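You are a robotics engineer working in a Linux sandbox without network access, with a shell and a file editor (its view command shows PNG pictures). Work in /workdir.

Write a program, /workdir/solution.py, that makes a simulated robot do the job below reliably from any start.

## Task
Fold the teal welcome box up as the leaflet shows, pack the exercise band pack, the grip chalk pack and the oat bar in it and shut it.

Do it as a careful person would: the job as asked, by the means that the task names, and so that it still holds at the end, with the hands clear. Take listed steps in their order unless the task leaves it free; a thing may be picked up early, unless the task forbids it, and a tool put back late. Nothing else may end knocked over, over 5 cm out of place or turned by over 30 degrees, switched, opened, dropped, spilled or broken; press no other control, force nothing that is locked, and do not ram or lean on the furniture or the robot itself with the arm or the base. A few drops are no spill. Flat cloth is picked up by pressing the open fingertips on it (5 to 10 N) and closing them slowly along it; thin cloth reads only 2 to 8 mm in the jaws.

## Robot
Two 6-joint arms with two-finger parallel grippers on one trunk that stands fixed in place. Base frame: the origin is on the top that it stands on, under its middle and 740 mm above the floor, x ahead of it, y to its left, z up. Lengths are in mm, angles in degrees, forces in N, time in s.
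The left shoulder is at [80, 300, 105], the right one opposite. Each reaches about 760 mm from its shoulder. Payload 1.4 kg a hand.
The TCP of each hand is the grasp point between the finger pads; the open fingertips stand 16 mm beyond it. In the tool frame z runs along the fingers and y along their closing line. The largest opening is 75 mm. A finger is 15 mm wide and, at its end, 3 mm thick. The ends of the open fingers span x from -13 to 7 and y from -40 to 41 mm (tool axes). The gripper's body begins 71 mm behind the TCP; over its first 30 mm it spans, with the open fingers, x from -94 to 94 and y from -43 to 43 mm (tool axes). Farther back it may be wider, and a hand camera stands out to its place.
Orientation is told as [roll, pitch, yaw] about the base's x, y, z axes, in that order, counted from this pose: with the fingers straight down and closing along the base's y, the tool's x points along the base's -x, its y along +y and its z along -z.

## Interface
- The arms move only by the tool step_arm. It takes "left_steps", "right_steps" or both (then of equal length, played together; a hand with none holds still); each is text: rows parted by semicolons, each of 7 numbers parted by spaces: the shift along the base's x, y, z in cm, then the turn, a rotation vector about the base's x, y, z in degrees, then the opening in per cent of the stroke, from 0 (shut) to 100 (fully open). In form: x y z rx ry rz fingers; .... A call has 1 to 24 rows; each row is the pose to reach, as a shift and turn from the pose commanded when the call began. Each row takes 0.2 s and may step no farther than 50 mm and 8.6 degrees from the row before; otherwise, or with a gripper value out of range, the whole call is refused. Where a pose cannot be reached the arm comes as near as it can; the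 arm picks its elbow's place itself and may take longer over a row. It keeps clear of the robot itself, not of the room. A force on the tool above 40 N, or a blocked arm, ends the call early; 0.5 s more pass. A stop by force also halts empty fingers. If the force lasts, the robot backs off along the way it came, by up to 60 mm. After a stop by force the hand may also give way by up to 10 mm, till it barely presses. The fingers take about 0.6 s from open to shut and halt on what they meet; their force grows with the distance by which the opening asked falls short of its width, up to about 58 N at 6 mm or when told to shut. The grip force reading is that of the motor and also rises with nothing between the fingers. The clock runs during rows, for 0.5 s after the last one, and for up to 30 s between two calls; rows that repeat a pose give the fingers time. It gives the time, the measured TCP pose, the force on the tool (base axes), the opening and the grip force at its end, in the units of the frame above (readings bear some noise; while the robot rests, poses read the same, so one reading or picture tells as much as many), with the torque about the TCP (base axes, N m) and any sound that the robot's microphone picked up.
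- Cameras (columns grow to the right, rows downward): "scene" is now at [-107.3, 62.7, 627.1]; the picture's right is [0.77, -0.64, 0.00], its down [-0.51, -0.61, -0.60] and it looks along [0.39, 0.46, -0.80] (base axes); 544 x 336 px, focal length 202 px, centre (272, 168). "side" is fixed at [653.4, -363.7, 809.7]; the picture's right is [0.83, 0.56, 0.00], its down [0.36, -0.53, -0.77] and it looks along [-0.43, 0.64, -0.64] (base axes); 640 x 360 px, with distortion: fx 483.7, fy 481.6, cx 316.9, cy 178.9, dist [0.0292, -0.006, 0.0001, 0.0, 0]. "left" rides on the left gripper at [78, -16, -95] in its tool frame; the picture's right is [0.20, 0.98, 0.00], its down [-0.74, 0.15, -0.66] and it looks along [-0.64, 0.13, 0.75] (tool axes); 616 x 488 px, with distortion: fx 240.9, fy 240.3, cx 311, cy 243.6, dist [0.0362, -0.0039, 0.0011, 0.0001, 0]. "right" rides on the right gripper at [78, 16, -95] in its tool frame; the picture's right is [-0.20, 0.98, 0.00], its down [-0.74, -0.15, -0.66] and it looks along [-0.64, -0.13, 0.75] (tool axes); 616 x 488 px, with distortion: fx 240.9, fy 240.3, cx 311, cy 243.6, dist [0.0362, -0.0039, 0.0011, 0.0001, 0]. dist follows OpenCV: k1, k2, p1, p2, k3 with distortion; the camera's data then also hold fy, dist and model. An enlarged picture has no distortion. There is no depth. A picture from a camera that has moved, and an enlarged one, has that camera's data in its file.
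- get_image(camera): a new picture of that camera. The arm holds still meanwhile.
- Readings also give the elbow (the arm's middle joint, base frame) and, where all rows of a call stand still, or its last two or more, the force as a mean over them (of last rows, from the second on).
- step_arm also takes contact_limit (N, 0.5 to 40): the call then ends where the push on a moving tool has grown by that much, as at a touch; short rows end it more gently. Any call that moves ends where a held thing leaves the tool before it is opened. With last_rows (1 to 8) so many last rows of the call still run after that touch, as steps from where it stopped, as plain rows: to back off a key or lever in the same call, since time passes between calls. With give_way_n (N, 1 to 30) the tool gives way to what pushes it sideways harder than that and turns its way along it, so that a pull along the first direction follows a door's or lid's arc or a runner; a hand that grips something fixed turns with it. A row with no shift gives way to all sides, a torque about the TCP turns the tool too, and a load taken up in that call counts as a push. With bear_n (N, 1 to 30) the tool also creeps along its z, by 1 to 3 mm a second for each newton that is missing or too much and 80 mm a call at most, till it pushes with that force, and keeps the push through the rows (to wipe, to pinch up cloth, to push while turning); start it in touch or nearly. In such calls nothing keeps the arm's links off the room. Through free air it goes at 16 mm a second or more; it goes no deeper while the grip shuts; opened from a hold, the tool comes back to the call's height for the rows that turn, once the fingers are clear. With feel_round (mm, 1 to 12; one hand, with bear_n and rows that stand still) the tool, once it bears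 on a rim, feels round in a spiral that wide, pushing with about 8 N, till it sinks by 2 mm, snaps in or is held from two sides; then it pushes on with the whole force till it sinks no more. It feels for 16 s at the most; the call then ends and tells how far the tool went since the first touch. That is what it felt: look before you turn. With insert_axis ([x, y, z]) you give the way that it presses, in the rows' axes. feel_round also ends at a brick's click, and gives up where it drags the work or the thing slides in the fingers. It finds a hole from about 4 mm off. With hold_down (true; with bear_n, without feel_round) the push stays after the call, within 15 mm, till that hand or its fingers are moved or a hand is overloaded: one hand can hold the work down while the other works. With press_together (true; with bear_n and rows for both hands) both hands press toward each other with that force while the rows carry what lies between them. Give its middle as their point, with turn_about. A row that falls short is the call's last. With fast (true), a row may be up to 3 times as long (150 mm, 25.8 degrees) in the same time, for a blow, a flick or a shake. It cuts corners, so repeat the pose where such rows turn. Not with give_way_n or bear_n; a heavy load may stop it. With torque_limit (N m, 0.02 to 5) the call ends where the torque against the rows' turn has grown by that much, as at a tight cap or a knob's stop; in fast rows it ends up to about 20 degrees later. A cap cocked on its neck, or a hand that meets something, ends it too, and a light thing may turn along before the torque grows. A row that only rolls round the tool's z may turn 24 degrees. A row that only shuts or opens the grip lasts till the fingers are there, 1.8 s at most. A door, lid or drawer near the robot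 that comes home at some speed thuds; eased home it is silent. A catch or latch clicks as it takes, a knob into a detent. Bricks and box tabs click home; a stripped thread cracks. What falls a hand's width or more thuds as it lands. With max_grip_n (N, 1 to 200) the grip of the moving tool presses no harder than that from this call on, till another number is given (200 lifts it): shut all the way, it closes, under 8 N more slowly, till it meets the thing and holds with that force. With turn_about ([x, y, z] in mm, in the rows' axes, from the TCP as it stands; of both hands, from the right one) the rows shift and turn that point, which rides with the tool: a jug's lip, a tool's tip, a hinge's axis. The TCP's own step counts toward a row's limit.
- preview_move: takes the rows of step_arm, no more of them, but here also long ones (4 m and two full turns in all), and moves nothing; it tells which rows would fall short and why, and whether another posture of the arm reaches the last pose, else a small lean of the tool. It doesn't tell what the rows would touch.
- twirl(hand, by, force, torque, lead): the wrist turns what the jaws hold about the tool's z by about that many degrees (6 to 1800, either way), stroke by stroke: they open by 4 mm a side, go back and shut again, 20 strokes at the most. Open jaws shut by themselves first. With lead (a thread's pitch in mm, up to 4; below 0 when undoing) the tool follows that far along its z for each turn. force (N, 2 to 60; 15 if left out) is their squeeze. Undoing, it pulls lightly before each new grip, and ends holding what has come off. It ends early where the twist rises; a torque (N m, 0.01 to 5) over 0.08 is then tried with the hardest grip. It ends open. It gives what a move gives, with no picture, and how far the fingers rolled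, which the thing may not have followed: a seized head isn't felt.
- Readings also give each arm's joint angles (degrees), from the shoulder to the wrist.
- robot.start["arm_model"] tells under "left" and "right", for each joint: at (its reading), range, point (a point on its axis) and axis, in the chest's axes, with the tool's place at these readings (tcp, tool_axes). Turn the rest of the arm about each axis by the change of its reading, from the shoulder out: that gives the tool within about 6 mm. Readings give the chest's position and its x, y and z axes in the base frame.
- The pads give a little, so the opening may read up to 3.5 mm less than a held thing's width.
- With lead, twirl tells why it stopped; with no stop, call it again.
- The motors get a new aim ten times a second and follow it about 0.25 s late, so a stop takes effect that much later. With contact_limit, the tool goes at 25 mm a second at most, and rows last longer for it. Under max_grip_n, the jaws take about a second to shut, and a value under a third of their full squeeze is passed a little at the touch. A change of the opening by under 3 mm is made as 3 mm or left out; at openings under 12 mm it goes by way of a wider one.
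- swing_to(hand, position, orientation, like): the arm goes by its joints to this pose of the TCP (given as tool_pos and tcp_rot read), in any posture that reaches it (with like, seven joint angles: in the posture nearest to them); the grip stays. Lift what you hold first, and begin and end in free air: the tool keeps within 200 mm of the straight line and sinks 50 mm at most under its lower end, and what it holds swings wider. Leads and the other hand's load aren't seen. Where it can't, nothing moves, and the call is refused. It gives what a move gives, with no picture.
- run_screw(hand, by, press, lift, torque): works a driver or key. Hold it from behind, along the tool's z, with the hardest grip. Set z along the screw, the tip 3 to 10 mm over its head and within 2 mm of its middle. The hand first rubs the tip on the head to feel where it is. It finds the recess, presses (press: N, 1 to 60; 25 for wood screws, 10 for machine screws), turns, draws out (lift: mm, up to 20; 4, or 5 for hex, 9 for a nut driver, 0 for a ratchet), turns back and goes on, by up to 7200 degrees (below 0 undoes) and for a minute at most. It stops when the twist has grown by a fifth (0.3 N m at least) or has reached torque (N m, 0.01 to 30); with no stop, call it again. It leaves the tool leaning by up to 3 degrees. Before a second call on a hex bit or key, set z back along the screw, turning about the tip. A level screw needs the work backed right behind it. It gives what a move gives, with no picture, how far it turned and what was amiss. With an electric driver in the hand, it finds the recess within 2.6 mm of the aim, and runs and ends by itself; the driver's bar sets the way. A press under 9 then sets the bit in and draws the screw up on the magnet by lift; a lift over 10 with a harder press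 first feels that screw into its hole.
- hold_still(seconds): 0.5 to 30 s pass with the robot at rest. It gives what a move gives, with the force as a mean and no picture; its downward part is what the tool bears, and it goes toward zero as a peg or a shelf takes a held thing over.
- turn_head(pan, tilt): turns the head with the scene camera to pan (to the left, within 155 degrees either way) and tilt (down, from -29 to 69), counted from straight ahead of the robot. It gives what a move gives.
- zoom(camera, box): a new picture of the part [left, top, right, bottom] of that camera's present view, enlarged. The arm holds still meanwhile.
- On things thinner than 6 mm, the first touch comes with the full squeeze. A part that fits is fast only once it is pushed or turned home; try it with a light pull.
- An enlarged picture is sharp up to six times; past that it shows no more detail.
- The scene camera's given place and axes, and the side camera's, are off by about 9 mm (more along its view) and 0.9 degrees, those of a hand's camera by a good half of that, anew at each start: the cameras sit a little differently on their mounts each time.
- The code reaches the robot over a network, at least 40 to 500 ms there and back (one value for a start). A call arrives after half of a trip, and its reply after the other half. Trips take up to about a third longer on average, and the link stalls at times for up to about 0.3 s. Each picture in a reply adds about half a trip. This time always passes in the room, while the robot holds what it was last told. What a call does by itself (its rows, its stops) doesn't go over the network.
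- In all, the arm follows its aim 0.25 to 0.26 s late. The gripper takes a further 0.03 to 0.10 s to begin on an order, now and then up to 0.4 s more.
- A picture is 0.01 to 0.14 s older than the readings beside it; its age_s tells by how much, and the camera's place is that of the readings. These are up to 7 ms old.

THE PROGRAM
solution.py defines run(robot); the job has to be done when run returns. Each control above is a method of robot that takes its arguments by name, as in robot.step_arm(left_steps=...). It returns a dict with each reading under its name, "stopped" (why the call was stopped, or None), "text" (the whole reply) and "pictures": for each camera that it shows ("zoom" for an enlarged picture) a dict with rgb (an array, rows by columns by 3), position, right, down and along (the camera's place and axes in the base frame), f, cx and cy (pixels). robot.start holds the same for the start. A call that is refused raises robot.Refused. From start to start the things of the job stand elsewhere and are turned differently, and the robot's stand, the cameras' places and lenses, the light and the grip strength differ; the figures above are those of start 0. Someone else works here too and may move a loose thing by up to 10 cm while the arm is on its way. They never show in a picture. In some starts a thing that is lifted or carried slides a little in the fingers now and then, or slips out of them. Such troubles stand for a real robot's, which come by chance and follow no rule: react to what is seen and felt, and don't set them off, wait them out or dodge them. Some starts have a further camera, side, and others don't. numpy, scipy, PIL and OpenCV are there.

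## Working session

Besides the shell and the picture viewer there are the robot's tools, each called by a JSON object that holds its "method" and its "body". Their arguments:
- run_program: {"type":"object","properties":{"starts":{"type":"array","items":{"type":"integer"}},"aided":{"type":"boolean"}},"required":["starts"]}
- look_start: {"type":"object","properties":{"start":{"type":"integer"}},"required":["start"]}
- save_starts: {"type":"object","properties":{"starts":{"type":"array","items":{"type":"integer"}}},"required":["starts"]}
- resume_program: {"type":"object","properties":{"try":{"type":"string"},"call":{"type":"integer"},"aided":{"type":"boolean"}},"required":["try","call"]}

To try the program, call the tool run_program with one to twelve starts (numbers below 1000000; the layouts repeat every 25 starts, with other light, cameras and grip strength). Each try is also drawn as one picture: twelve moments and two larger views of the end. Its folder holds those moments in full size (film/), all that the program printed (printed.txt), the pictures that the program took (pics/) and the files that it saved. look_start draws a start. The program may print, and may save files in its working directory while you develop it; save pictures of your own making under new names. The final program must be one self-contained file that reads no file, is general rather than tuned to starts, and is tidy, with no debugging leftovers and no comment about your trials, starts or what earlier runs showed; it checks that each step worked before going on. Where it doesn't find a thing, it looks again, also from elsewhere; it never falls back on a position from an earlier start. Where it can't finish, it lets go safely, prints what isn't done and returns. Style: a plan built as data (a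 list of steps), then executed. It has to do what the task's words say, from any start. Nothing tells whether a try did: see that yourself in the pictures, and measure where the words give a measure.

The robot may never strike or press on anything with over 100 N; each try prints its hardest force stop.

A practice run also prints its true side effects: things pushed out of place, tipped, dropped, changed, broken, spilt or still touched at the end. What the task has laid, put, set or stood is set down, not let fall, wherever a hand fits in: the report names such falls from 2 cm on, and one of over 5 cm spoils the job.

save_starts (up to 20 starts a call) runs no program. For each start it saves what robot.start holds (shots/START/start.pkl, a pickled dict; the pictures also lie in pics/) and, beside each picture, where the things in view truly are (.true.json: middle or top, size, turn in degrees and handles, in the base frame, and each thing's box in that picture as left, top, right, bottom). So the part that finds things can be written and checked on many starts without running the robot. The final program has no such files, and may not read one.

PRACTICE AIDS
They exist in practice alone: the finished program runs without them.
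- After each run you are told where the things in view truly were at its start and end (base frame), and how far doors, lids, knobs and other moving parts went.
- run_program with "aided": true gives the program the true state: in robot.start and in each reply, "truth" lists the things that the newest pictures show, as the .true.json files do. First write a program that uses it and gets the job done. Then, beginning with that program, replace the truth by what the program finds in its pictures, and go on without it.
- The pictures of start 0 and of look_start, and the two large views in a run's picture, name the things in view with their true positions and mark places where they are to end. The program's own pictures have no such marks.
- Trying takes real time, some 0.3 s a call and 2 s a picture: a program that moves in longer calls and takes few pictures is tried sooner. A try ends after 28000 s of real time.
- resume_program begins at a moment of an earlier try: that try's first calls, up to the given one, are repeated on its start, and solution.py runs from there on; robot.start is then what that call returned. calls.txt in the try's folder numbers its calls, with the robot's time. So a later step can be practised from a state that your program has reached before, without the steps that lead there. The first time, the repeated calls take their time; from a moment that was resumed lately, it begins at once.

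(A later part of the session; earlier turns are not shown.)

```bash
cd /workdir; wc -l src/*.py; cat mk.sh
```

```text
   99 src/a_geom.py
  256 src/b_arm.py
   29 src/box0.py
  304 src/c_vis.py
  205 src/d_cal.py
   45 src/dev.py
   90 src/e_act.py
  238 src/f_fold.py
   94 src/lib0.py
   14 src/tips0.py
   37 src/vis0.py
 1411 total
#!/bin/bash
cd /workdir; cat src/[a-z]_*.py src/dev.py "$@" > solution.py && python3 -m py_compile solution.py
```

```bash
cd /workdir; cat src/a_geom.py src/b_arm.py
```

```text
from functools import lru_cache

import cv2
import numpy as np
from scipy.optimize import least_squares
from scipy.spatial.transform import Rotation

HANDS = ("left", "right")
SIGN = {"left": 1, "right": -1}
EX, EY, EZ = np.eye(3)
DOWN = np.diag([-1.0, 1.0, -1.0])


class Trouble(Exception):
    """A step did not work."""


# ------------------------------------------------------------------ geometry

def vec(*a):
    return np.array(a, float)


def unit(v):
    v = np.asarray(v, float)
    return v / np.linalg.norm(v)


def rot(v):
    """Rotation matrix of a rotation vector in degrees."""
    return cv2.Rodrigues(np.radians(np.asarray(v, float)))[0]


def rotvec(R):
    return np.degrees(Rotation.from_matrix(R).as_rotvec())


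def rot_z(a):
    return rot([0, 0, a])


def sind(a):
    return np.sin(np.radians(a))


def cosd(a):
    return np.cos(np.radians(a))


def heading(v):
    return np.degrees(np.arctan2(v[1], v[0]))


def wrap(a):
    return (a + 180) % 360 - 180


def frame(z, y):
    """Tool axes with the fingers along z, closing as nearly along y as can be."""
    z, y = unit(z), np.asarray(y, float)
    y = unit(y - z * (y @ z))
    return np.column_stack([np.cross(y, z), y, z])


def pointing(azimuth, tilt, roll):
    """Tool axes: the fingers lean by tilt toward azimuth. At roll 0 they close in the plane of that lean,
    with the camera to the right of it."""
    return rot_z(azimuth) @ rot([0, -tilt, 0]) @ rot_z(90 + roll) @ DOWN


def project(cam, P):
    d = np.asarray(P, float) - cam["position"]
    z = np.maximum(d @ cam["along"], 1.0)
    x, y = d @ cam["right"] / z, d @ cam["down"] / z
    if cam.get("dist") is not None:
        k1, k2, p1, p2, _ = cam["dist"]
        r2 = np.minimum(x * x + y * y, 4.0)
        k = 1 + k1 * r2 + k2 * r2 * r2
        x, y = x * k + 2 * p1 * x * y + p2 * (r2 + 2 * x * x), y * k + p1 * (r2 + 2 * y * y) + 2 * p2 * x * y
    return np.stack([cam["cx"] + cam["f"] * x, cam["cy"] + cam.get("fy", cam["f"]) * y], -1)


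def cam_axes(cam):
    return np.column_stack([cam["right"], cam["down"], cam["along"]])


def placed(cam, p, A):
    return dict(cam, position=p, right=A[:, 0], down=A[:, 1], along=A[:, 2])


def shifted(cam, x):
    """The camera moved by x[:3] and turned by x[3:6], in base axes."""
    return placed(cam, cam["position"] + x[:3], rot(x[3:6]) @ cam_axes(cam))


def sample(img, uv):
    uv = uv.astype(np.float32) - 0.5
    return cv2.remap(img, uv[..., 0], uv[..., 1], cv2.INTER_LINEAR, borderValue=(np.nan,) * 3)


# ---------------------------------------------------------------------- arms

JOINTS = [0, 1, 3, 4, 5, 6]
TIP = 16.0
# Spread of an arm's unknown errors: camera mount, joint zeros, foot, joint scales, sag.
ARM_SPREAD = np.r_[[6] * 3, [0.4] * 3, 1, 1, 1, 2, 2, 2, 6, 6, 2.5, 0.5, 0.8, 0.3, 0.6, 1.5, 0.6, 0.6, 0.5, 0.3, 0.12, 0.15]
STIFFNESS = vec(80, 80, 80, 10, 10, 10)
PLAY = vec(0.16, 0.07, 0.04, 0.05, 0.07, 0.07)
HAND_BALLS = np.array([[-3, 0, 4, 13], [-14, 0, -18, 22], [-20, 0, -45, 30], [-55, 0, -50, 30], [-43, 0, -115, 33], [-43, 0, -155, 34],
                       [90, 0, -111, 32], [45, 0, -118, 18], [10, 0, -120, 14], [-80, 0, -98, 20]]
                      + [[x, y, -73, 26] for x in (-12, -43, -74) for y in (-25, 25)], float)
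POST_BALLS = np.array([[0, 0, 20, 50]] + [[-0.2 * z, 0, z, 28] for z in range(70, 500, 40)], float)


def room(a, b):
    """The least distance between two sets of balls."""
    return (np.linalg.norm(a[:, None, :3] - b[None, :, :3], axis=2) - a[:, None, 3] - b[None, :, 3]).min()


class Arm:
    """One arm: its model, its measured errors and what it was last told."""

    def __init__(self, hand, start):
        m = start["arm_model"][hand]
        chest = np.round(np.array(start["chest position"]) / 5) * 5
        self.hand = hand
        self.at = np.array(m["at"])[JOINTS]
        self.lo, self.hi = (np.array(m["range"])[JOINTS] + [1.5, -1.5]).T
        self.points = np.array(m["point"])[JOINTS] + chest
        self.axes = np.array([unit(m["axis"][j]) for j in JOINTS])
        self.tcp = np.array(m["tcp"]) + chest
        self.tool = frame(m["tool_axes"][2], m["tool_axes"][1])
        cam = start["pictures"][hand]
        self.lens = {k: v for k, v in cam.items() if k != "rgb"}
        self.mount = self.tool.T @ (cam["position"] - self.tcp), self.tool.T @ cam_axes(cam)
        self.err = np.zeros(len(ARM_SPREAD))
        self.q = self.at.copy()          # joints as read
        self.aim = self.at.copy()        # joints as wanted
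        self.told = self.at.copy()       # joints as commanded
        self.way = np.zeros(6)           # the way each joint last moved, -1 to 1
        self.lag = np.ones((2, 6))       # friction lag as a share of the usual one, for each way
        self.grip = 100.0
        self.push = np.zeros(3)          # the force that the fingertips are to exert

    def chain(self, q):
        """Tool pose, joint points and joint axes of the faultless arm."""
        R, t, P, A = np.eye(3), np.zeros(3), [], []
        for point, axis, a in zip(self.points, self.axes, np.radians(q - self.at)):
            P.append(R @ point + t)
            A.append(R @ axis)
            R = R @ cv2.Rodrigues(axis * a)[0]
            t = P[-1] - R @ point
        return R @ self.tcp + t, R @ self.tool, np.array(P), np.array(A)

    def load(self, q):
        """Rough gravity torques at the shoulder and the elbow."""
        upper, fore, tool = sind(q[1]), sind(q[1] + q[2] - 13), sind(q[1] + q[2] + q[3])
        elbow = 5.0 * fore + 1.0 * tool
        return vec(elbow + 8.5 * upper, elbow)

    def pose(self, q=None, err=None, way=None):
        """Where the tool truly is at these joint readings."""
        q, e = self.q if q is None else q, self.err if err is None else err
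        true = q + e[6:12] + e[18:24] * (q - self.at) / 90
        true[1:3] += e[24:26] * (self.load(q) - [7, 5])
        if way is not None:
            true -= PLAY * way
        p, R = self.chain(true)[:2]
        B = rot(e[15:18])
        return B @ (p - self.points[0]) + self.points[0] + e[12:15], B @ R

    def tip(self, q=None):
        """The point between the fingertips, and the tool's axes."""
        p, R = self.pose(q)
        return p + R[:, 2] * TIP, R

    def camera(self, q=None, err=None, way=None):
        e = self.err if err is None else err
        p, R = self.pose(q, e, way)
        return p + R @ (self.mount[0] + e[:3]), R @ rot(e[3:6]) @ self.mount[1]

    def solve(self, p, R, q=None, turn_weight=150.0):
        """Joint readings that bring the fingertips to a pose, and by how much they miss it."""
        q = np.array(self.aim if q is None else q)
        w = np.r_[1, 1, 1, [turn_weight] * 3]
        for _ in range(40):
            at, A = self.tip(q)
            miss = np.r_[p - at, cv2.Rodrigues(R @ A.T)[0].ravel()] * w
            if np.abs(miss).max() < 0.05:
                break
            t, A, points, axes = self.chain(q)
            jac = np.vstack([np.cross(axes, t + A[:, 2] * TIP - points).T, axes.T]) * w[:, None]
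            slope = jac.T @ miss
            jac[:, ((q <= self.lo) & (slope < 0)) | ((q >= self.hi) & (slope > 0))] = 0
            step = np.degrees(np.linalg.solve(jac.T @ jac + 10 * np.eye(6), jac.T @ miss))
            if np.abs(step).max() < 0.003:
                break
            q = np.clip(q + step * min(1, 20 / np.abs(step).max()), self.lo, self.hi)
        return q, np.linalg.norm(miss)

    def reach(self, p, R):
        """Like solve, but from a natural posture instead of the present one."""
        yaw = heading(p - 190 * R[:, 2] - self.points[0])
        q = vec(yaw * self.axes[0][2], 10, 100, 60, 90, 0)
        roll = wrap(heading(rot_z(-yaw) @ R[:, 1]) - 90) * self.axes[5][2]
        q[5] = np.clip(roll, -110, 110)
        return self.solve(np.asarray(p, float), R, q)

    def spheres(self, q):
        """Balls (x, y, z, radius) that roughly fill the hand, and those that fill the arm up to the forearm."""
        p, R, P, A = self.chain(q)
        hand = [[*(p + R @ ball[:3]), ball[3]] for ball in HAND_BALLS]
        hand += [[*P[3], 38], [*(P[4] + A[4] * 20 * np.sign(A[4] @ (P[4] - P[5]))), 38]]
        limbs = [[*(P[0] * [1, 1, 0] + [0, 0, 45]), 42]]
        limbs += [[*(P[1] + (P[2] - P[1]) * t), 37] for t in np.linspace(0, 1, 7)]
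        limbs += [[*(P[2] + (P[3] - P[2]) * t), 35] for t in (0.2, 0.4, 0.6, 0.8)]
        return np.array(hand), np.array(limbs)

    def friction(self, q):
        """The usual lag of each joint behind its command."""
        shoulder, elbow = np.abs(self.load(q))
        return vec(0.5, 0.45 + 0.1 * shoulder, 0.6 + 0.1 * elbow, 0.92, 0.95, 0.97)

    def command(self, q, way, push):
        """The joints to command so that the arm stands at q and its fingertips exert push."""
        p, R, points, axes = self.chain(q)
        torque = np.cross(axes, p + R[:, 2] * TIP - points) @ push / 1000
        return q + np.degrees(torque / STIFFNESS) + way * self.friction(q) * np.where(way > 0, self.lag[1], self.lag[0])

    def give(self, direction):
        """How far the fingertips yield to one newton along a direction."""
        p, R, points, axes = self.chain(self.aim)
        return float(((np.cross(axes, p + R[:, 2] * TIP - points) @ direction) ** 2 / STIFFNESS).sum() / 1000)

    def learn(self, moved):
        """Refine the friction lag from where a free move came to rest."""
        lag = (self.told - self.q) * self.way / self.friction(self.q)
        for j in np.nonzero((np.abs(moved) > 1.5) & (np.abs(self.way) > 0.99) & (np.abs(lag - 1) < 0.9))[0]:
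            k = int(self.way[j] > 0)
            gap = lag[j] - self.lag[k, j]
            self.lag[k, j] += 0.3 * gap
            self.lag[1 - k, j] += 0.1 * gap

    def line(self, poses, step=25.0, turn=6.0):
        """Rows (joints, opening, push) along straight lines through poses (p, R[, opening[, push]])."""
        q, grip, push, rows = self.aim, self.grip, self.push, []
        p, R = self.tip(q)
        for goal in poses:
            grip = goal[2] if len(goal) > 2 and goal[2] is not None else grip
            before, push = push, np.array(goal[3] if len(goal) > 3 else (0, 0, 0), float)
            dp, dr = goal[0] - p, rotvec(goal[1] @ R.T)
            n = int(max(np.linalg.norm(dp) / step, np.linalg.norm(dr) / turn) * 0.999) + 1
            for k in range(1, n + 1):
                q, miss = self.solve(p + dp * k / n, rot(dr * k / n) @ R, q, 40.0)
                if miss > 12:
                    raise Trouble(f"the {self.hand} arm does not reach {np.round(goal[0])}")
                rows.append((q, grip, before + (push - before) * k / n))
            p, R = goal[:2]
        return rows

    def arc(self, goal, grip=None, start=None):
        """Rows that turn all joints evenly to the goal's joints."""
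        start = self.aim if start is None else start
        ends = [self.chain(start + (goal - start) * k / 6)[:2] for k in range(7)]
        n = max(max(np.linalg.norm(b[0] - a[0]) / 36, np.linalg.norm(rotvec(b[1] @ a[1].T)) / 6.5)
                for a, b in zip(ends, ends[1:]))
        n = int(6 * n) + 1
        return [(start + (goal - start) * k / n, self.grip if grip is None else grip, np.zeros(3)) for k in range(1, n + 1)]


class Body:
    """The robot: plays joint rows on both arms and keeps the newest readings."""

    def __init__(self, robot):
        self.robot = robot
        self.arms = {h: Arm(h, robot.start) for h in HANDS}
        self.reply = robot.start
        self.heard = ""

    def note(self, reply):
        self.reply = reply
        self.heard += reply["text"].lower()
        for h, arm in self.arms.items():
            arm.q = np.array(reply[h + "_joint angles"])[JOINTS]
        return reply

    def gap(self, hand):
        return self.reply[hand + "_finger_gap"]

    def clearance(self, hand, q, other=None):
        """Room between an arm at joints q and the rest of the robot."""
        mate = self.arms["right" if hand == "left" else "left"]
        own, limbs = self.arms[hand].spheres(q)
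        rest = np.vstack([*mate.spheres(mate.aim if other is None else other), POST_BALLS])
        return min(room(own, limbs[:7]), room(np.vstack([own, limbs]), rest))

    def play(self, free=False, **rows):
        """Play rows, each joint led by its friction lag. With free, nothing is being touched."""
        options = {k: rows.pop(k) for k in list(rows) if k not in HANDS}
        n = max(len(r) for r in rows.values())
        last = {h: (self.arms[h].aim, self.arms[h].told, self.arms[h].way) for h in rows}
        began = {h: self.arms[h].aim for h in rows}
        plan = []
        for k in range(n):
            goal, parts = {}, 1
            for h, r in rows.items():
                arm, (q0, told0, way) = self.arms[h], last[h][:3]
                q, grip, push = r[min(k, len(r) - 1)]
                way = np.clip(way + (q - q0) / 0.12, -1, 1)
                goal[h] = (q, arm.command(q, way, push), way, grip, push)
                (p0, R0), (p1, R1) = arm.chain(told0)[:2], arm.chain(goal[h][1])[:2]
                parts = max(parts, int(max(np.linalg.norm(p1 - p0) / 47, np.linalg.norm(rotvec(R1 @ R0.T)) / 8.3)) + 1)
            for i in range(1, parts + 1):
                plan.append({h: (*(a + (b - a) * i / parts for a, b in zip(last[h][:2], goal[h][:2])), *goal[h][2:])
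                             for h in rows})
            last = goal
        for k in range(0, len(plan), 24):
            part, text = plan[k:k + 24], {}
            for h in rows:
                arm = self.arms[h]
                p0, R0 = arm.chain(arm.told)[:2]
                poses = [(*arm.chain(row[h][1])[:2], row[h][3]) for row in part]
                text[h + "_steps"] = "; ".join(
                    " ".join(f"{v:.3f}" for v in (*(p - p0) / 10, *rotvec(R @ R0.T), np.clip(g, 0, 100))) for p, R, g in poses)
            reply = self.note(self.robot.step_arm(**text, **options))
            stopped = reply["stopped"] or ("out of reach" if "out of reach" in reply["text"] else None)
            for h in rows:
                arm = self.arms[h]
                arm.aim, arm.told, arm.way, arm.grip, arm.push = part[-1][h]
                if stopped:
                    arm.aim, arm.told, arm.way, arm.push = arm.q.copy(), arm.q.copy(), np.zeros(6), np.zeros(3)
            if stopped:
                return stopped
        if free:
            for h in rows:
                self.arms[h].learn(self.arms[h].aim - began[h])
        return None

    def trim(self, *hands, within=1.2):
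        """Nudge free hands that came to rest off their aim."""
        for _ in range(3):
            rows = {}
            for h in hands:
                arm = self.arms[h]
                off = arm.aim - arm.q
                if np.linalg.norm(arm.tip(arm.aim)[0] - arm.tip()[0]) > within or np.abs(off).max() > 1.0:
                    for j in np.nonzero((off * arm.way > 0.08) & (np.abs(arm.way) > 0.99))[0]:
                        k = int(arm.way[j] > 0)
                        arm.lag[k, j] = min(2.0, arm.lag[k, j] + abs(off[j]) / arm.friction(arm.q)[j])
                    arm.way = np.where(np.abs(off) > 0.08, np.sign(off), 0.5 * arm.way)
                    rows[h] = [(arm.aim, arm.grip, arm.push)]
            if not rows:
                return
            self.play(**rows)
```

```bash
cd /workdir; cat src/c_vis.py
```

```text
# ----------------------------------------------------------------- the blank
# Box axes: origin under the middle of the floor, x toward the lid, z up.

EAR = [(57.5, 85), (57.5, 130.5), (61, 134.2), (94, 134.2), (108.5, 109.5), (109.5, 85)]
FRONT_EAR = [(-x, y) for x, y in EAR]
WING = [(114.5, 77.2), (117, 87), (123, 96), (132, 105), (143, 114), (160, 125), (193, 125), (210, 77.2)]
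NOTCH = [(-101, 0), (-102.5, 5.5), (-106, 9.3), (-111.5, 11)]
TUCK_END = [(216, 72), (250, 72), (259, 69.6), (265.6, 63), (268, 54), (268, 0)]
HALF_OUTLINE = [
    NOTCH + [(-111.5, 85)] + FRONT_EAR[:0:-1],
    [(-55.5, 136), (-55.5, 146.3), (-51.5, 146.3), (-48.5, 208), (-39, 208)], [(-18, 208), (18, 208)],
    [(39, 208), (48.5, 208), (51.5, 146.3), (55.5, 146.3), (55.5, 136)],
    EAR[1:], WING[1:] + [(216, 77.2)] + TUCK_END,
    [(-17, 79), (-17, 83.6), (-39.5, 83.6), (-39.5, 79), (-17, 79)],
    [(17, 79), (39.5, 79), (39.5, 83.6), (17, 83.6), (17, 79)]]


def box_panels():
    """Each panel's parent, a point on its crease, the crease's axis, and its outline in the flat blank."""
    def both(half):
        return half + [(x, -y) for x, y in half[::-1] if y]

    panels = {"floor": (None, (0, 0), EY, both([(-54, 88.3), (54, 88.3)])),
              "front": ("floor", (-54, 0), EY, both(NOTCH + [(-111.5, 85), (-54, 85)])),
              "back": ("floor", (54, 0), -EY, both([(54, 85), (112.2, 85)])),
              "lid": ("back", (112.2, 0), -EY, both([(112.2, 77.2), (216, 77.2)])),
              "tuck": ("lid", (216, 0), -EY, both(TUCK_END))}
    for h, s in SIGN.items():
        for name, parent, outline in (
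                ("front ear", "front", FRONT_EAR), ("back ear", "back", EAR), ("wing", "lid", WING),
                ("wall", "floor", [(-55.5, 88.3), (-55.5, 146.3), (55.5, 146.3), (55.5, 88.3)]),
                ("top", h + " wall", [(-51.5, 146.3), (-51.5, 153.1), (51.5, 153.1), (51.5, 146.3)]),
                ("inner", h + " top", [(-51.5, 153.1), (-48.5, 208), (48.5, 208), (51.5, 153.1)])):
            panels[f"{h} {name}"] = (parent, (0, s * outline[0][1]), s * EX, [(x, s * y) for x, y in outline])
    return panels


PANELS = box_panels()


def panel_pose(name, folds):
    """The turn and shift that take a panel from the flat blank to where it is with creases bent by folds."""
    parent, point, axis, _ = PANELS[name]
    if parent is None:
        return np.eye(3), np.zeros(3)
    (A, t), R, pivot = panel_pose(parent, folds), rot(axis * folds.get(name, 0)), vec(*point, 1.5)
    return A @ R, A @ (pivot - R @ pivot) + t


def on_panel(name, folds, *P):
    R, t = panel_pose(name, folds)
    return R @ vec(*P) + t


def flat_outline():
    """Points along the cut edges of the flat blank, with their outward normals."""
    points, normals = [], []
    for line in HALF_OUTLINE:
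        for a, b in zip(np.array(line, float), np.array(line[1:], float)):
            n, t = max(1, round(np.linalg.norm(b - a) / 5)), unit(b - a)
            for k in range(n):
                for s in (1, -1):
                    points.append([*((a + (b - a) * (k + 0.5) / n) * [1, s]), 3])
                    normals.append([-t[1], t[0] * s, 0])
    return np.array(points), np.array(normals)


FLAT_POINTS, FLAT_NORMALS = flat_outline()


def panel_rims():
    """Each panel's mask, and points round both its faces with their outward normals and whether the edge is cut."""
    masks, rims = {}, {}
    for name, (_, _, _, outline) in PANELS.items():
        outline = np.array(outline, float)
        masks[name] = cv2.fillPoly(np.zeros((1200, 1200), np.uint8), [np.round(outline * 2 + 600).astype(np.int32)], 1)
        turning = np.sign(cv2.contourArea(outline.astype(np.float32), True))
        rim = []
        for a, b in zip(outline, np.roll(outline, -1, 0)):
            n, t = max(1, round(np.linalg.norm(b - a) / 5)), unit(b - a) * turning
            rim += [[*(a + (b - a) * (k + 0.5) / n), z, t[1], -t[0], 0] for k in range(n) for z in (0, 3)]
        rims[name] = np.array(rim)
    return masks, rims


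MASKS, RIMS = panel_rims()
OUTSIDE = {name: cv2.distanceTransform(1 - mask, cv2.DIST_L2, 5) / 2 for name, mask in MASKS.items()}


@lru_cache
def hand_points(hand, gap):
    """Points on a hand's surface, in tool axes from the fingertips. A finger is a triangle with its straight edge at +x."""
    def block(*spans):
        return np.stack(np.meshgrid(*[np.linspace(a, b, int((b - a) / 12) + 2) for a, b in spans]), -1).reshape(-1, 3)

    fingers = []
    for z in (0, 5, 10, 16, 22, 29, 36, 44, 52, 60, 68, 78):
        wide, thick = np.interp(z, (0, 8, 52, 68), (5, 13, 60, 93)), np.interp(z, (0, 20, 30, 65), (2.5, 5.5, 9, 27))
        fingers += [(x, s * (gap / 2 + y), -z) for s in (1, -1) for y in (0, thick) for x in np.linspace(-wide, 7, int(wide / 12) + 2)]
    motor = [(31 * cosd(a) - 43, 31 * sind(a), -z) for a in range(0, 360, 24) for z in range(110, 215, 13)]
    side = -18 * SIGN[hand]
    stalk = [(x, side * x / 85 + y, x / 12 - z) for x in range(-10, 80, 10) for y in (-6, 6) for z in (132, 143)]
    return np.vstack([fingers, block((-93, 7), (-45, 45), (-103, -79)), block((-92, -70), (-17, 17), (-127, -110)), motor,
                      stalk, block((74, 106), (side - 15, side + 15), (-143, -111))])


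def card_room(points, folds):
    """The least distance from points in box axes to the card."""
    least = np.inf
    for name in PANELS:
        R, t = panel_pose(name, folds)
        P = (points - t) @ R
        inside = np.clip(P[:, :2], -299, 299)
        u, v = (inside * 2 + 600.5).astype(int).T
        least = min(least, np.hypot(OUTSIDE[name][v, u] + np.abs(P[:, :2] - inside).max(1), P[:, 2] - 1.5).min() - 1.5)
    return least


def first_card(origin, points, poses):
    """For rays through points: how far along each the first card lies (1 at the point), and whether it shows a face."""
    near, face = np.full(len(points), np.inf), np.zeros(len(points), bool)
    for name, (R, t) in poses.items():
        o, d = (origin - t) @ R, (points - origin) @ R
        for z in (0, 3):
            s = (z - o[2]) / np.where(np.abs(d[:, 2]) < 1e-6, 1e-6, d[:, 2])
            u, v = np.clip((o[:2] + s[:, None] * d[:, :2]) * 2 + 600.5, 0, 1199).astype(int).T
            hit = (MASKS[name][v, u] > 0) & (s > 0) & (s < near)
            near[hit], face[hit] = s[hit], (o[2] > 1.5) == (z == 3)
    return near, face


def rim_points(folds, chosen=None):
    """The rim points of the folded box and their normals and tangents, all or only the chosen."""
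    parts = []
    for name, rim in RIMS.items():
        R, t = panel_pose(name, folds)
        parts.append(np.hstack([rim[:, :3] @ R.T + t, rim[:, 3:] @ R.T, np.cross(EZ, rim[:, 3:]) @ R.T]))
    parts = np.vstack(parts)
    return np.split(parts if chosen is None else parts[chosen], 3, axis=1)


RIM_PANEL = np.array([name for name, rim in RIMS.items() for _ in rim])


def seen_rims(cam, folds, balls):
    """Which rim points show as an edge of the teal, with no ball of the arms before them."""
    poses, origin = {name: panel_pose(name, folds) for name in PANELS}, cam["position"]
    P, N, T = rim_points(folds)
    rays = (P - origin) / np.linalg.norm(P - origin, axis=1)[:, None]
    out = np.cross(rays, T)
    slant = (out * N).sum(1)
    out *= (np.sign(slant) / np.linalg.norm(out, axis=1))[:, None]
    near, face = first_card(origin, P - N * 1.0, poses)
    seen = face & (np.abs(near - 1) < 0.002) & first_card(origin, P - out * 3, poses)[1]
    for step in (0.9, 1.8):
        seen &= ~first_card(origin, P + out * step, poses)[1]
    for *middle, radius in balls:
        d = vec(*middle) - origin
        along = rays @ d
        seen &= (d @ d - along ** 2 > (radius + 4) ** 2) | (along > np.linalg.norm(P - origin, axis=1) + radius)
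    return np.nonzero(seen)[0]


def teal_maps(rgb):
    """How teal each pixel is, whether it counts as card, and its brightness."""
    r, g, b = cv2.split(cv2.GaussianBlur(rgb.astype(np.float32), (0, 0), 0.7))
    total, teal = r + g + b + 12, (g + b) / 2 - r
    card = (2 * teal / total > 0.27) & ((b - g) / total < 0.2) & ((g - b) / total < 0.13)
    return teal, card.astype(np.float32), total / 3


def find_edges(maps, cam, P, N, T, span):
    """For outline points P with normals N and tangents T, the nearest place across the outline where the card ends."""
    teal, card, light = maps
    uv = project(cam, P)
    t = project(cam, P + T * 0.5) - uv
    n = np.column_stack([t[:, 1], -t[:, 0]])
    n /= np.linalg.norm(n, axis=1)[:, None] + 1e-9
    n *= np.sign(((project(cam, P + N * 0.5) - uv) * n).sum(1))[:, None]
    d = P - cam["position"]
    ok = (d @ cam["along"] > 0.45 * np.linalg.norm(d, axis=1)) & (uv > 2).all(1) & (uv < vec(*teal.shape[::-1]) - 2).all(1)
    s = np.arange(-span - 3, span + 3.1, 0.5)
    grid = np.where(ok[:, None, None], uv[:, None] + n[:, None] * s[None, :, None], 0)
    T, C, L = sample(teal, grid), sample(card, grid) > 0.5, sample(light, grid)
    hit = np.zeros(C.shape, bool)
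    hit[:, 6:-7] = C[:, 6:-7] & ~C[:, 7:-6] & C[:, 2:-11] & ~C[:, 10:-3]
    nearest = np.where(hit, np.abs(s), 1e3).argmin(1)
    ok &= hit.any(1)
    off = np.zeros(len(P))
    for i in np.nonzero(ok)[0]:
        j = nearest[i]
        a = T[i, j - 6:j + 8]
        half = (a[:4].mean() + a[-4:].min()) / 2
        k = np.argmax(a < half)
        hidden = a[-4:].min() > -3 and L[i, j + 6] < 0.8 * L[i, j - 5]
        if np.isnan(a).any() or hidden or k == 0:
            ok[i] = False
        else:
            off[i] = s[j - 7 + k] + 0.5 * (a[k - 1] - half) / (a[k - 1] - a[k])
    return ok, uv + n * off[:, None], n


def fit_outline(cam, place, spread, spans):
    """Fit a picture to the flat blank. place(x) gives the camera in box axes for parameters x.

    Returns x, its information matrix, and the count of outline points that agree."""
    maps, x, spread = teal_maps(cam["rgb"]), np.zeros(len(spread)), np.asarray(spread, float)
    for span in spans:
        ok, found, n = find_edges(maps, place(x), FLAT_POINTS, FLAT_NORMALS, np.cross(EZ, FLAT_NORMALS), span)

        def miss(x):
            return ((project(place(x), FLAT_POINTS[ok]) - found[ok]) * n[ok]).sum(1)

        scale = max(0.5, span / 5)
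        for _ in range(4):
            r = miss(x)
            jac = np.column_stack([(miss(x + d) - r) / 0.01 for d in np.eye(len(x)) * 0.01])
            w = 1 / (1 + (r / scale) ** 2) / scale ** 2 / (4 if span > 6 else 1)
            info = jac.T @ (jac * w[:, None])
            x = x - np.linalg.solve(info + np.diag(spread ** -2), jac.T @ (w * r) + x / spread ** 2)
    return x, info, int((np.abs(miss(x)) < 1).sum())


def fit_box(cam, box, folds, spread, balls, spans):
    """Fit the box's place and the angles of the creases named in spread to a picture.

    Returns the place, the angles, their standard errors, and for each panel the rim points that agree and that should show."""
    maps, names = teal_maps(cam["rgb"]), list(spread)[1:]
    spread = np.r_[spread["box"], [spread[n] for n in names]]
    x = np.zeros(len(spread))

    def state(x):
        return in_box(cam, box + x[:3]), {**folds, **{n: folds.get(n, 0) + v for n, v in zip(names, x[3:])}}

    for span in spans:
        view, bent = state(x)
        R = rot_z(-box[2] - x[2])
        seen = seen_rims(view, bent, np.column_stack([(balls[:, :3] - [*(box + x[:3])[:2], 0]) @ R.T, balls[:, 3]]))
        ok, found, n = find_edges(maps, view, *rim_points(bent, seen), span)

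        def miss(x):
            view, bent = state(x)
            return ((project(view, rim_points(bent, seen[ok])[0]) - found[ok]) * n[ok]).sum(1)

        scale = max(0.7, span / 5)
        jac = np.column_stack([(miss(x + d) - miss(x)) / 0.01 for d in np.eye(len(x)) * 0.01])
        for _ in range(4):
            r = miss(x)
            w = 1 / (1 + (r / scale) ** 2) / scale ** 2 / 4
            info = jac.T @ (jac * w[:, None]) + np.diag(spread ** -2.0)
            x = x - np.linalg.solve(info, jac.T @ (w * r) + x / spread ** 2)
    agree = RIM_PANEL[seen[ok][np.abs(miss(x)) < 1.5]]
    errors = dict(zip(["x", "y", "yaw"] + names, np.sqrt(np.diag(np.linalg.inv(info)))))
    return box + x[:3], state(x)[1], errors, {name: ((agree == name).sum(), (RIM_PANEL[seen] == name).sum()) for name in PANELS}


def in_box(cam, box):
    """The camera in the axes of a box that stands at (x, y, yaw)."""
    R = rot_z(-box[2])
    return placed(cam, R @ (cam["position"] - [box[0], box[1], 0]), R @ cam_axes(cam))


def search_blank(cam):
    """Rough (x, y, yaw) of the flat blank: the turn and shift that best cover the teal on the table."""
    cell, x0, y0, n = 4.0, -200.0, -400.0, (190, 290)
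    X, Y = np.meshgrid(x0 + cell * np.arange(n[0]), y0 + cell * np.arange(n[1]), indexing="ij")
    uv = project(cam, np.dstack([X, Y, X * 0 + 3]))
    teal, card, light = (np.nan_to_num(sample(m, uv)) for m in teal_maps(cam["rgb"]))
    evidence = (card - (teal < -0.12 * light)).astype(np.float32)
    half = np.array([p for line in HALF_OUTLINE[:6] for p in line], float)
    shape = np.vstack([half, half[::-1] * [1, -1]])
    best, r = (0, None), 76
    padded = np.pad(evidence, r)
    for yaw in range(-180, 180, 3):
        model = np.zeros((2 * r + 1, 2 * r + 1), np.float32)
        cv2.fillPoly(model, [np.round((shape @ rot_z(yaw)[:2, :2].T)[:, ::-1] / cell + r).astype(np.int32)], 1)
        score = cv2.matchTemplate(padded, 2 * model - cv2.dilate(model, np.ones((9, 9))), cv2.TM_CCORR) / model.sum()
        i, j = np.unravel_index(score.argmax(), score.shape)
        if score[i, j] > best[0]:
            best = (score[i, j], vec(x0 + cell * i, y0 + cell * j, yaw))
    return best[1] if best[0] > 0.45 else None


def find_tip(cam, p, R, side):
    """The pixel of the apex of one open finger, seen against something lighter."""
    red = cv2.GaussianBlur(cam["rgb"][..., 0].astype(np.float32), (0, 0), 0.6)
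    origin = project(cam, p + R @ [0, 39 * side, TIP])
    d = unit(origin - project(cam, p + R @ [0, 40 * side, -4])) * cam["f"] / 135
    across = vec(-d[1], d[0])
    A, B = np.meshgrid(np.arange(-26, 22, 0.1), np.arange(-22, 22, 0.1), indexing="ij")
    patch = np.nan_to_num(sample(red, origin + A[..., None] * d + B[..., None] * across))
    back, finger = np.median(patch[200:]), np.percentile(patch[:60], 8)
    dark = cv2.morphologyEx((patch < (finger + back) / 2).astype(np.uint8), cv2.MORPH_OPEN, np.ones((9, 9)))
    labels = cv2.connectedComponents(dark)[1]
    root = labels[:5][labels[:5] > 0]
    if not len(root) or back < 1.4 * finger:
        return None
    blob = labels == np.bincount(root).argmax()
    i = np.nonzero(blob.any(1))[0].max()
    if not 70 < i < 440 or blob[i - 20].sum() > 100:
        return None
    return origin + A[i, 0] * d + (B[0, 0] + 0.1 * np.nonzero(blob[i - 20:i - 5])[1].mean()) * across
```

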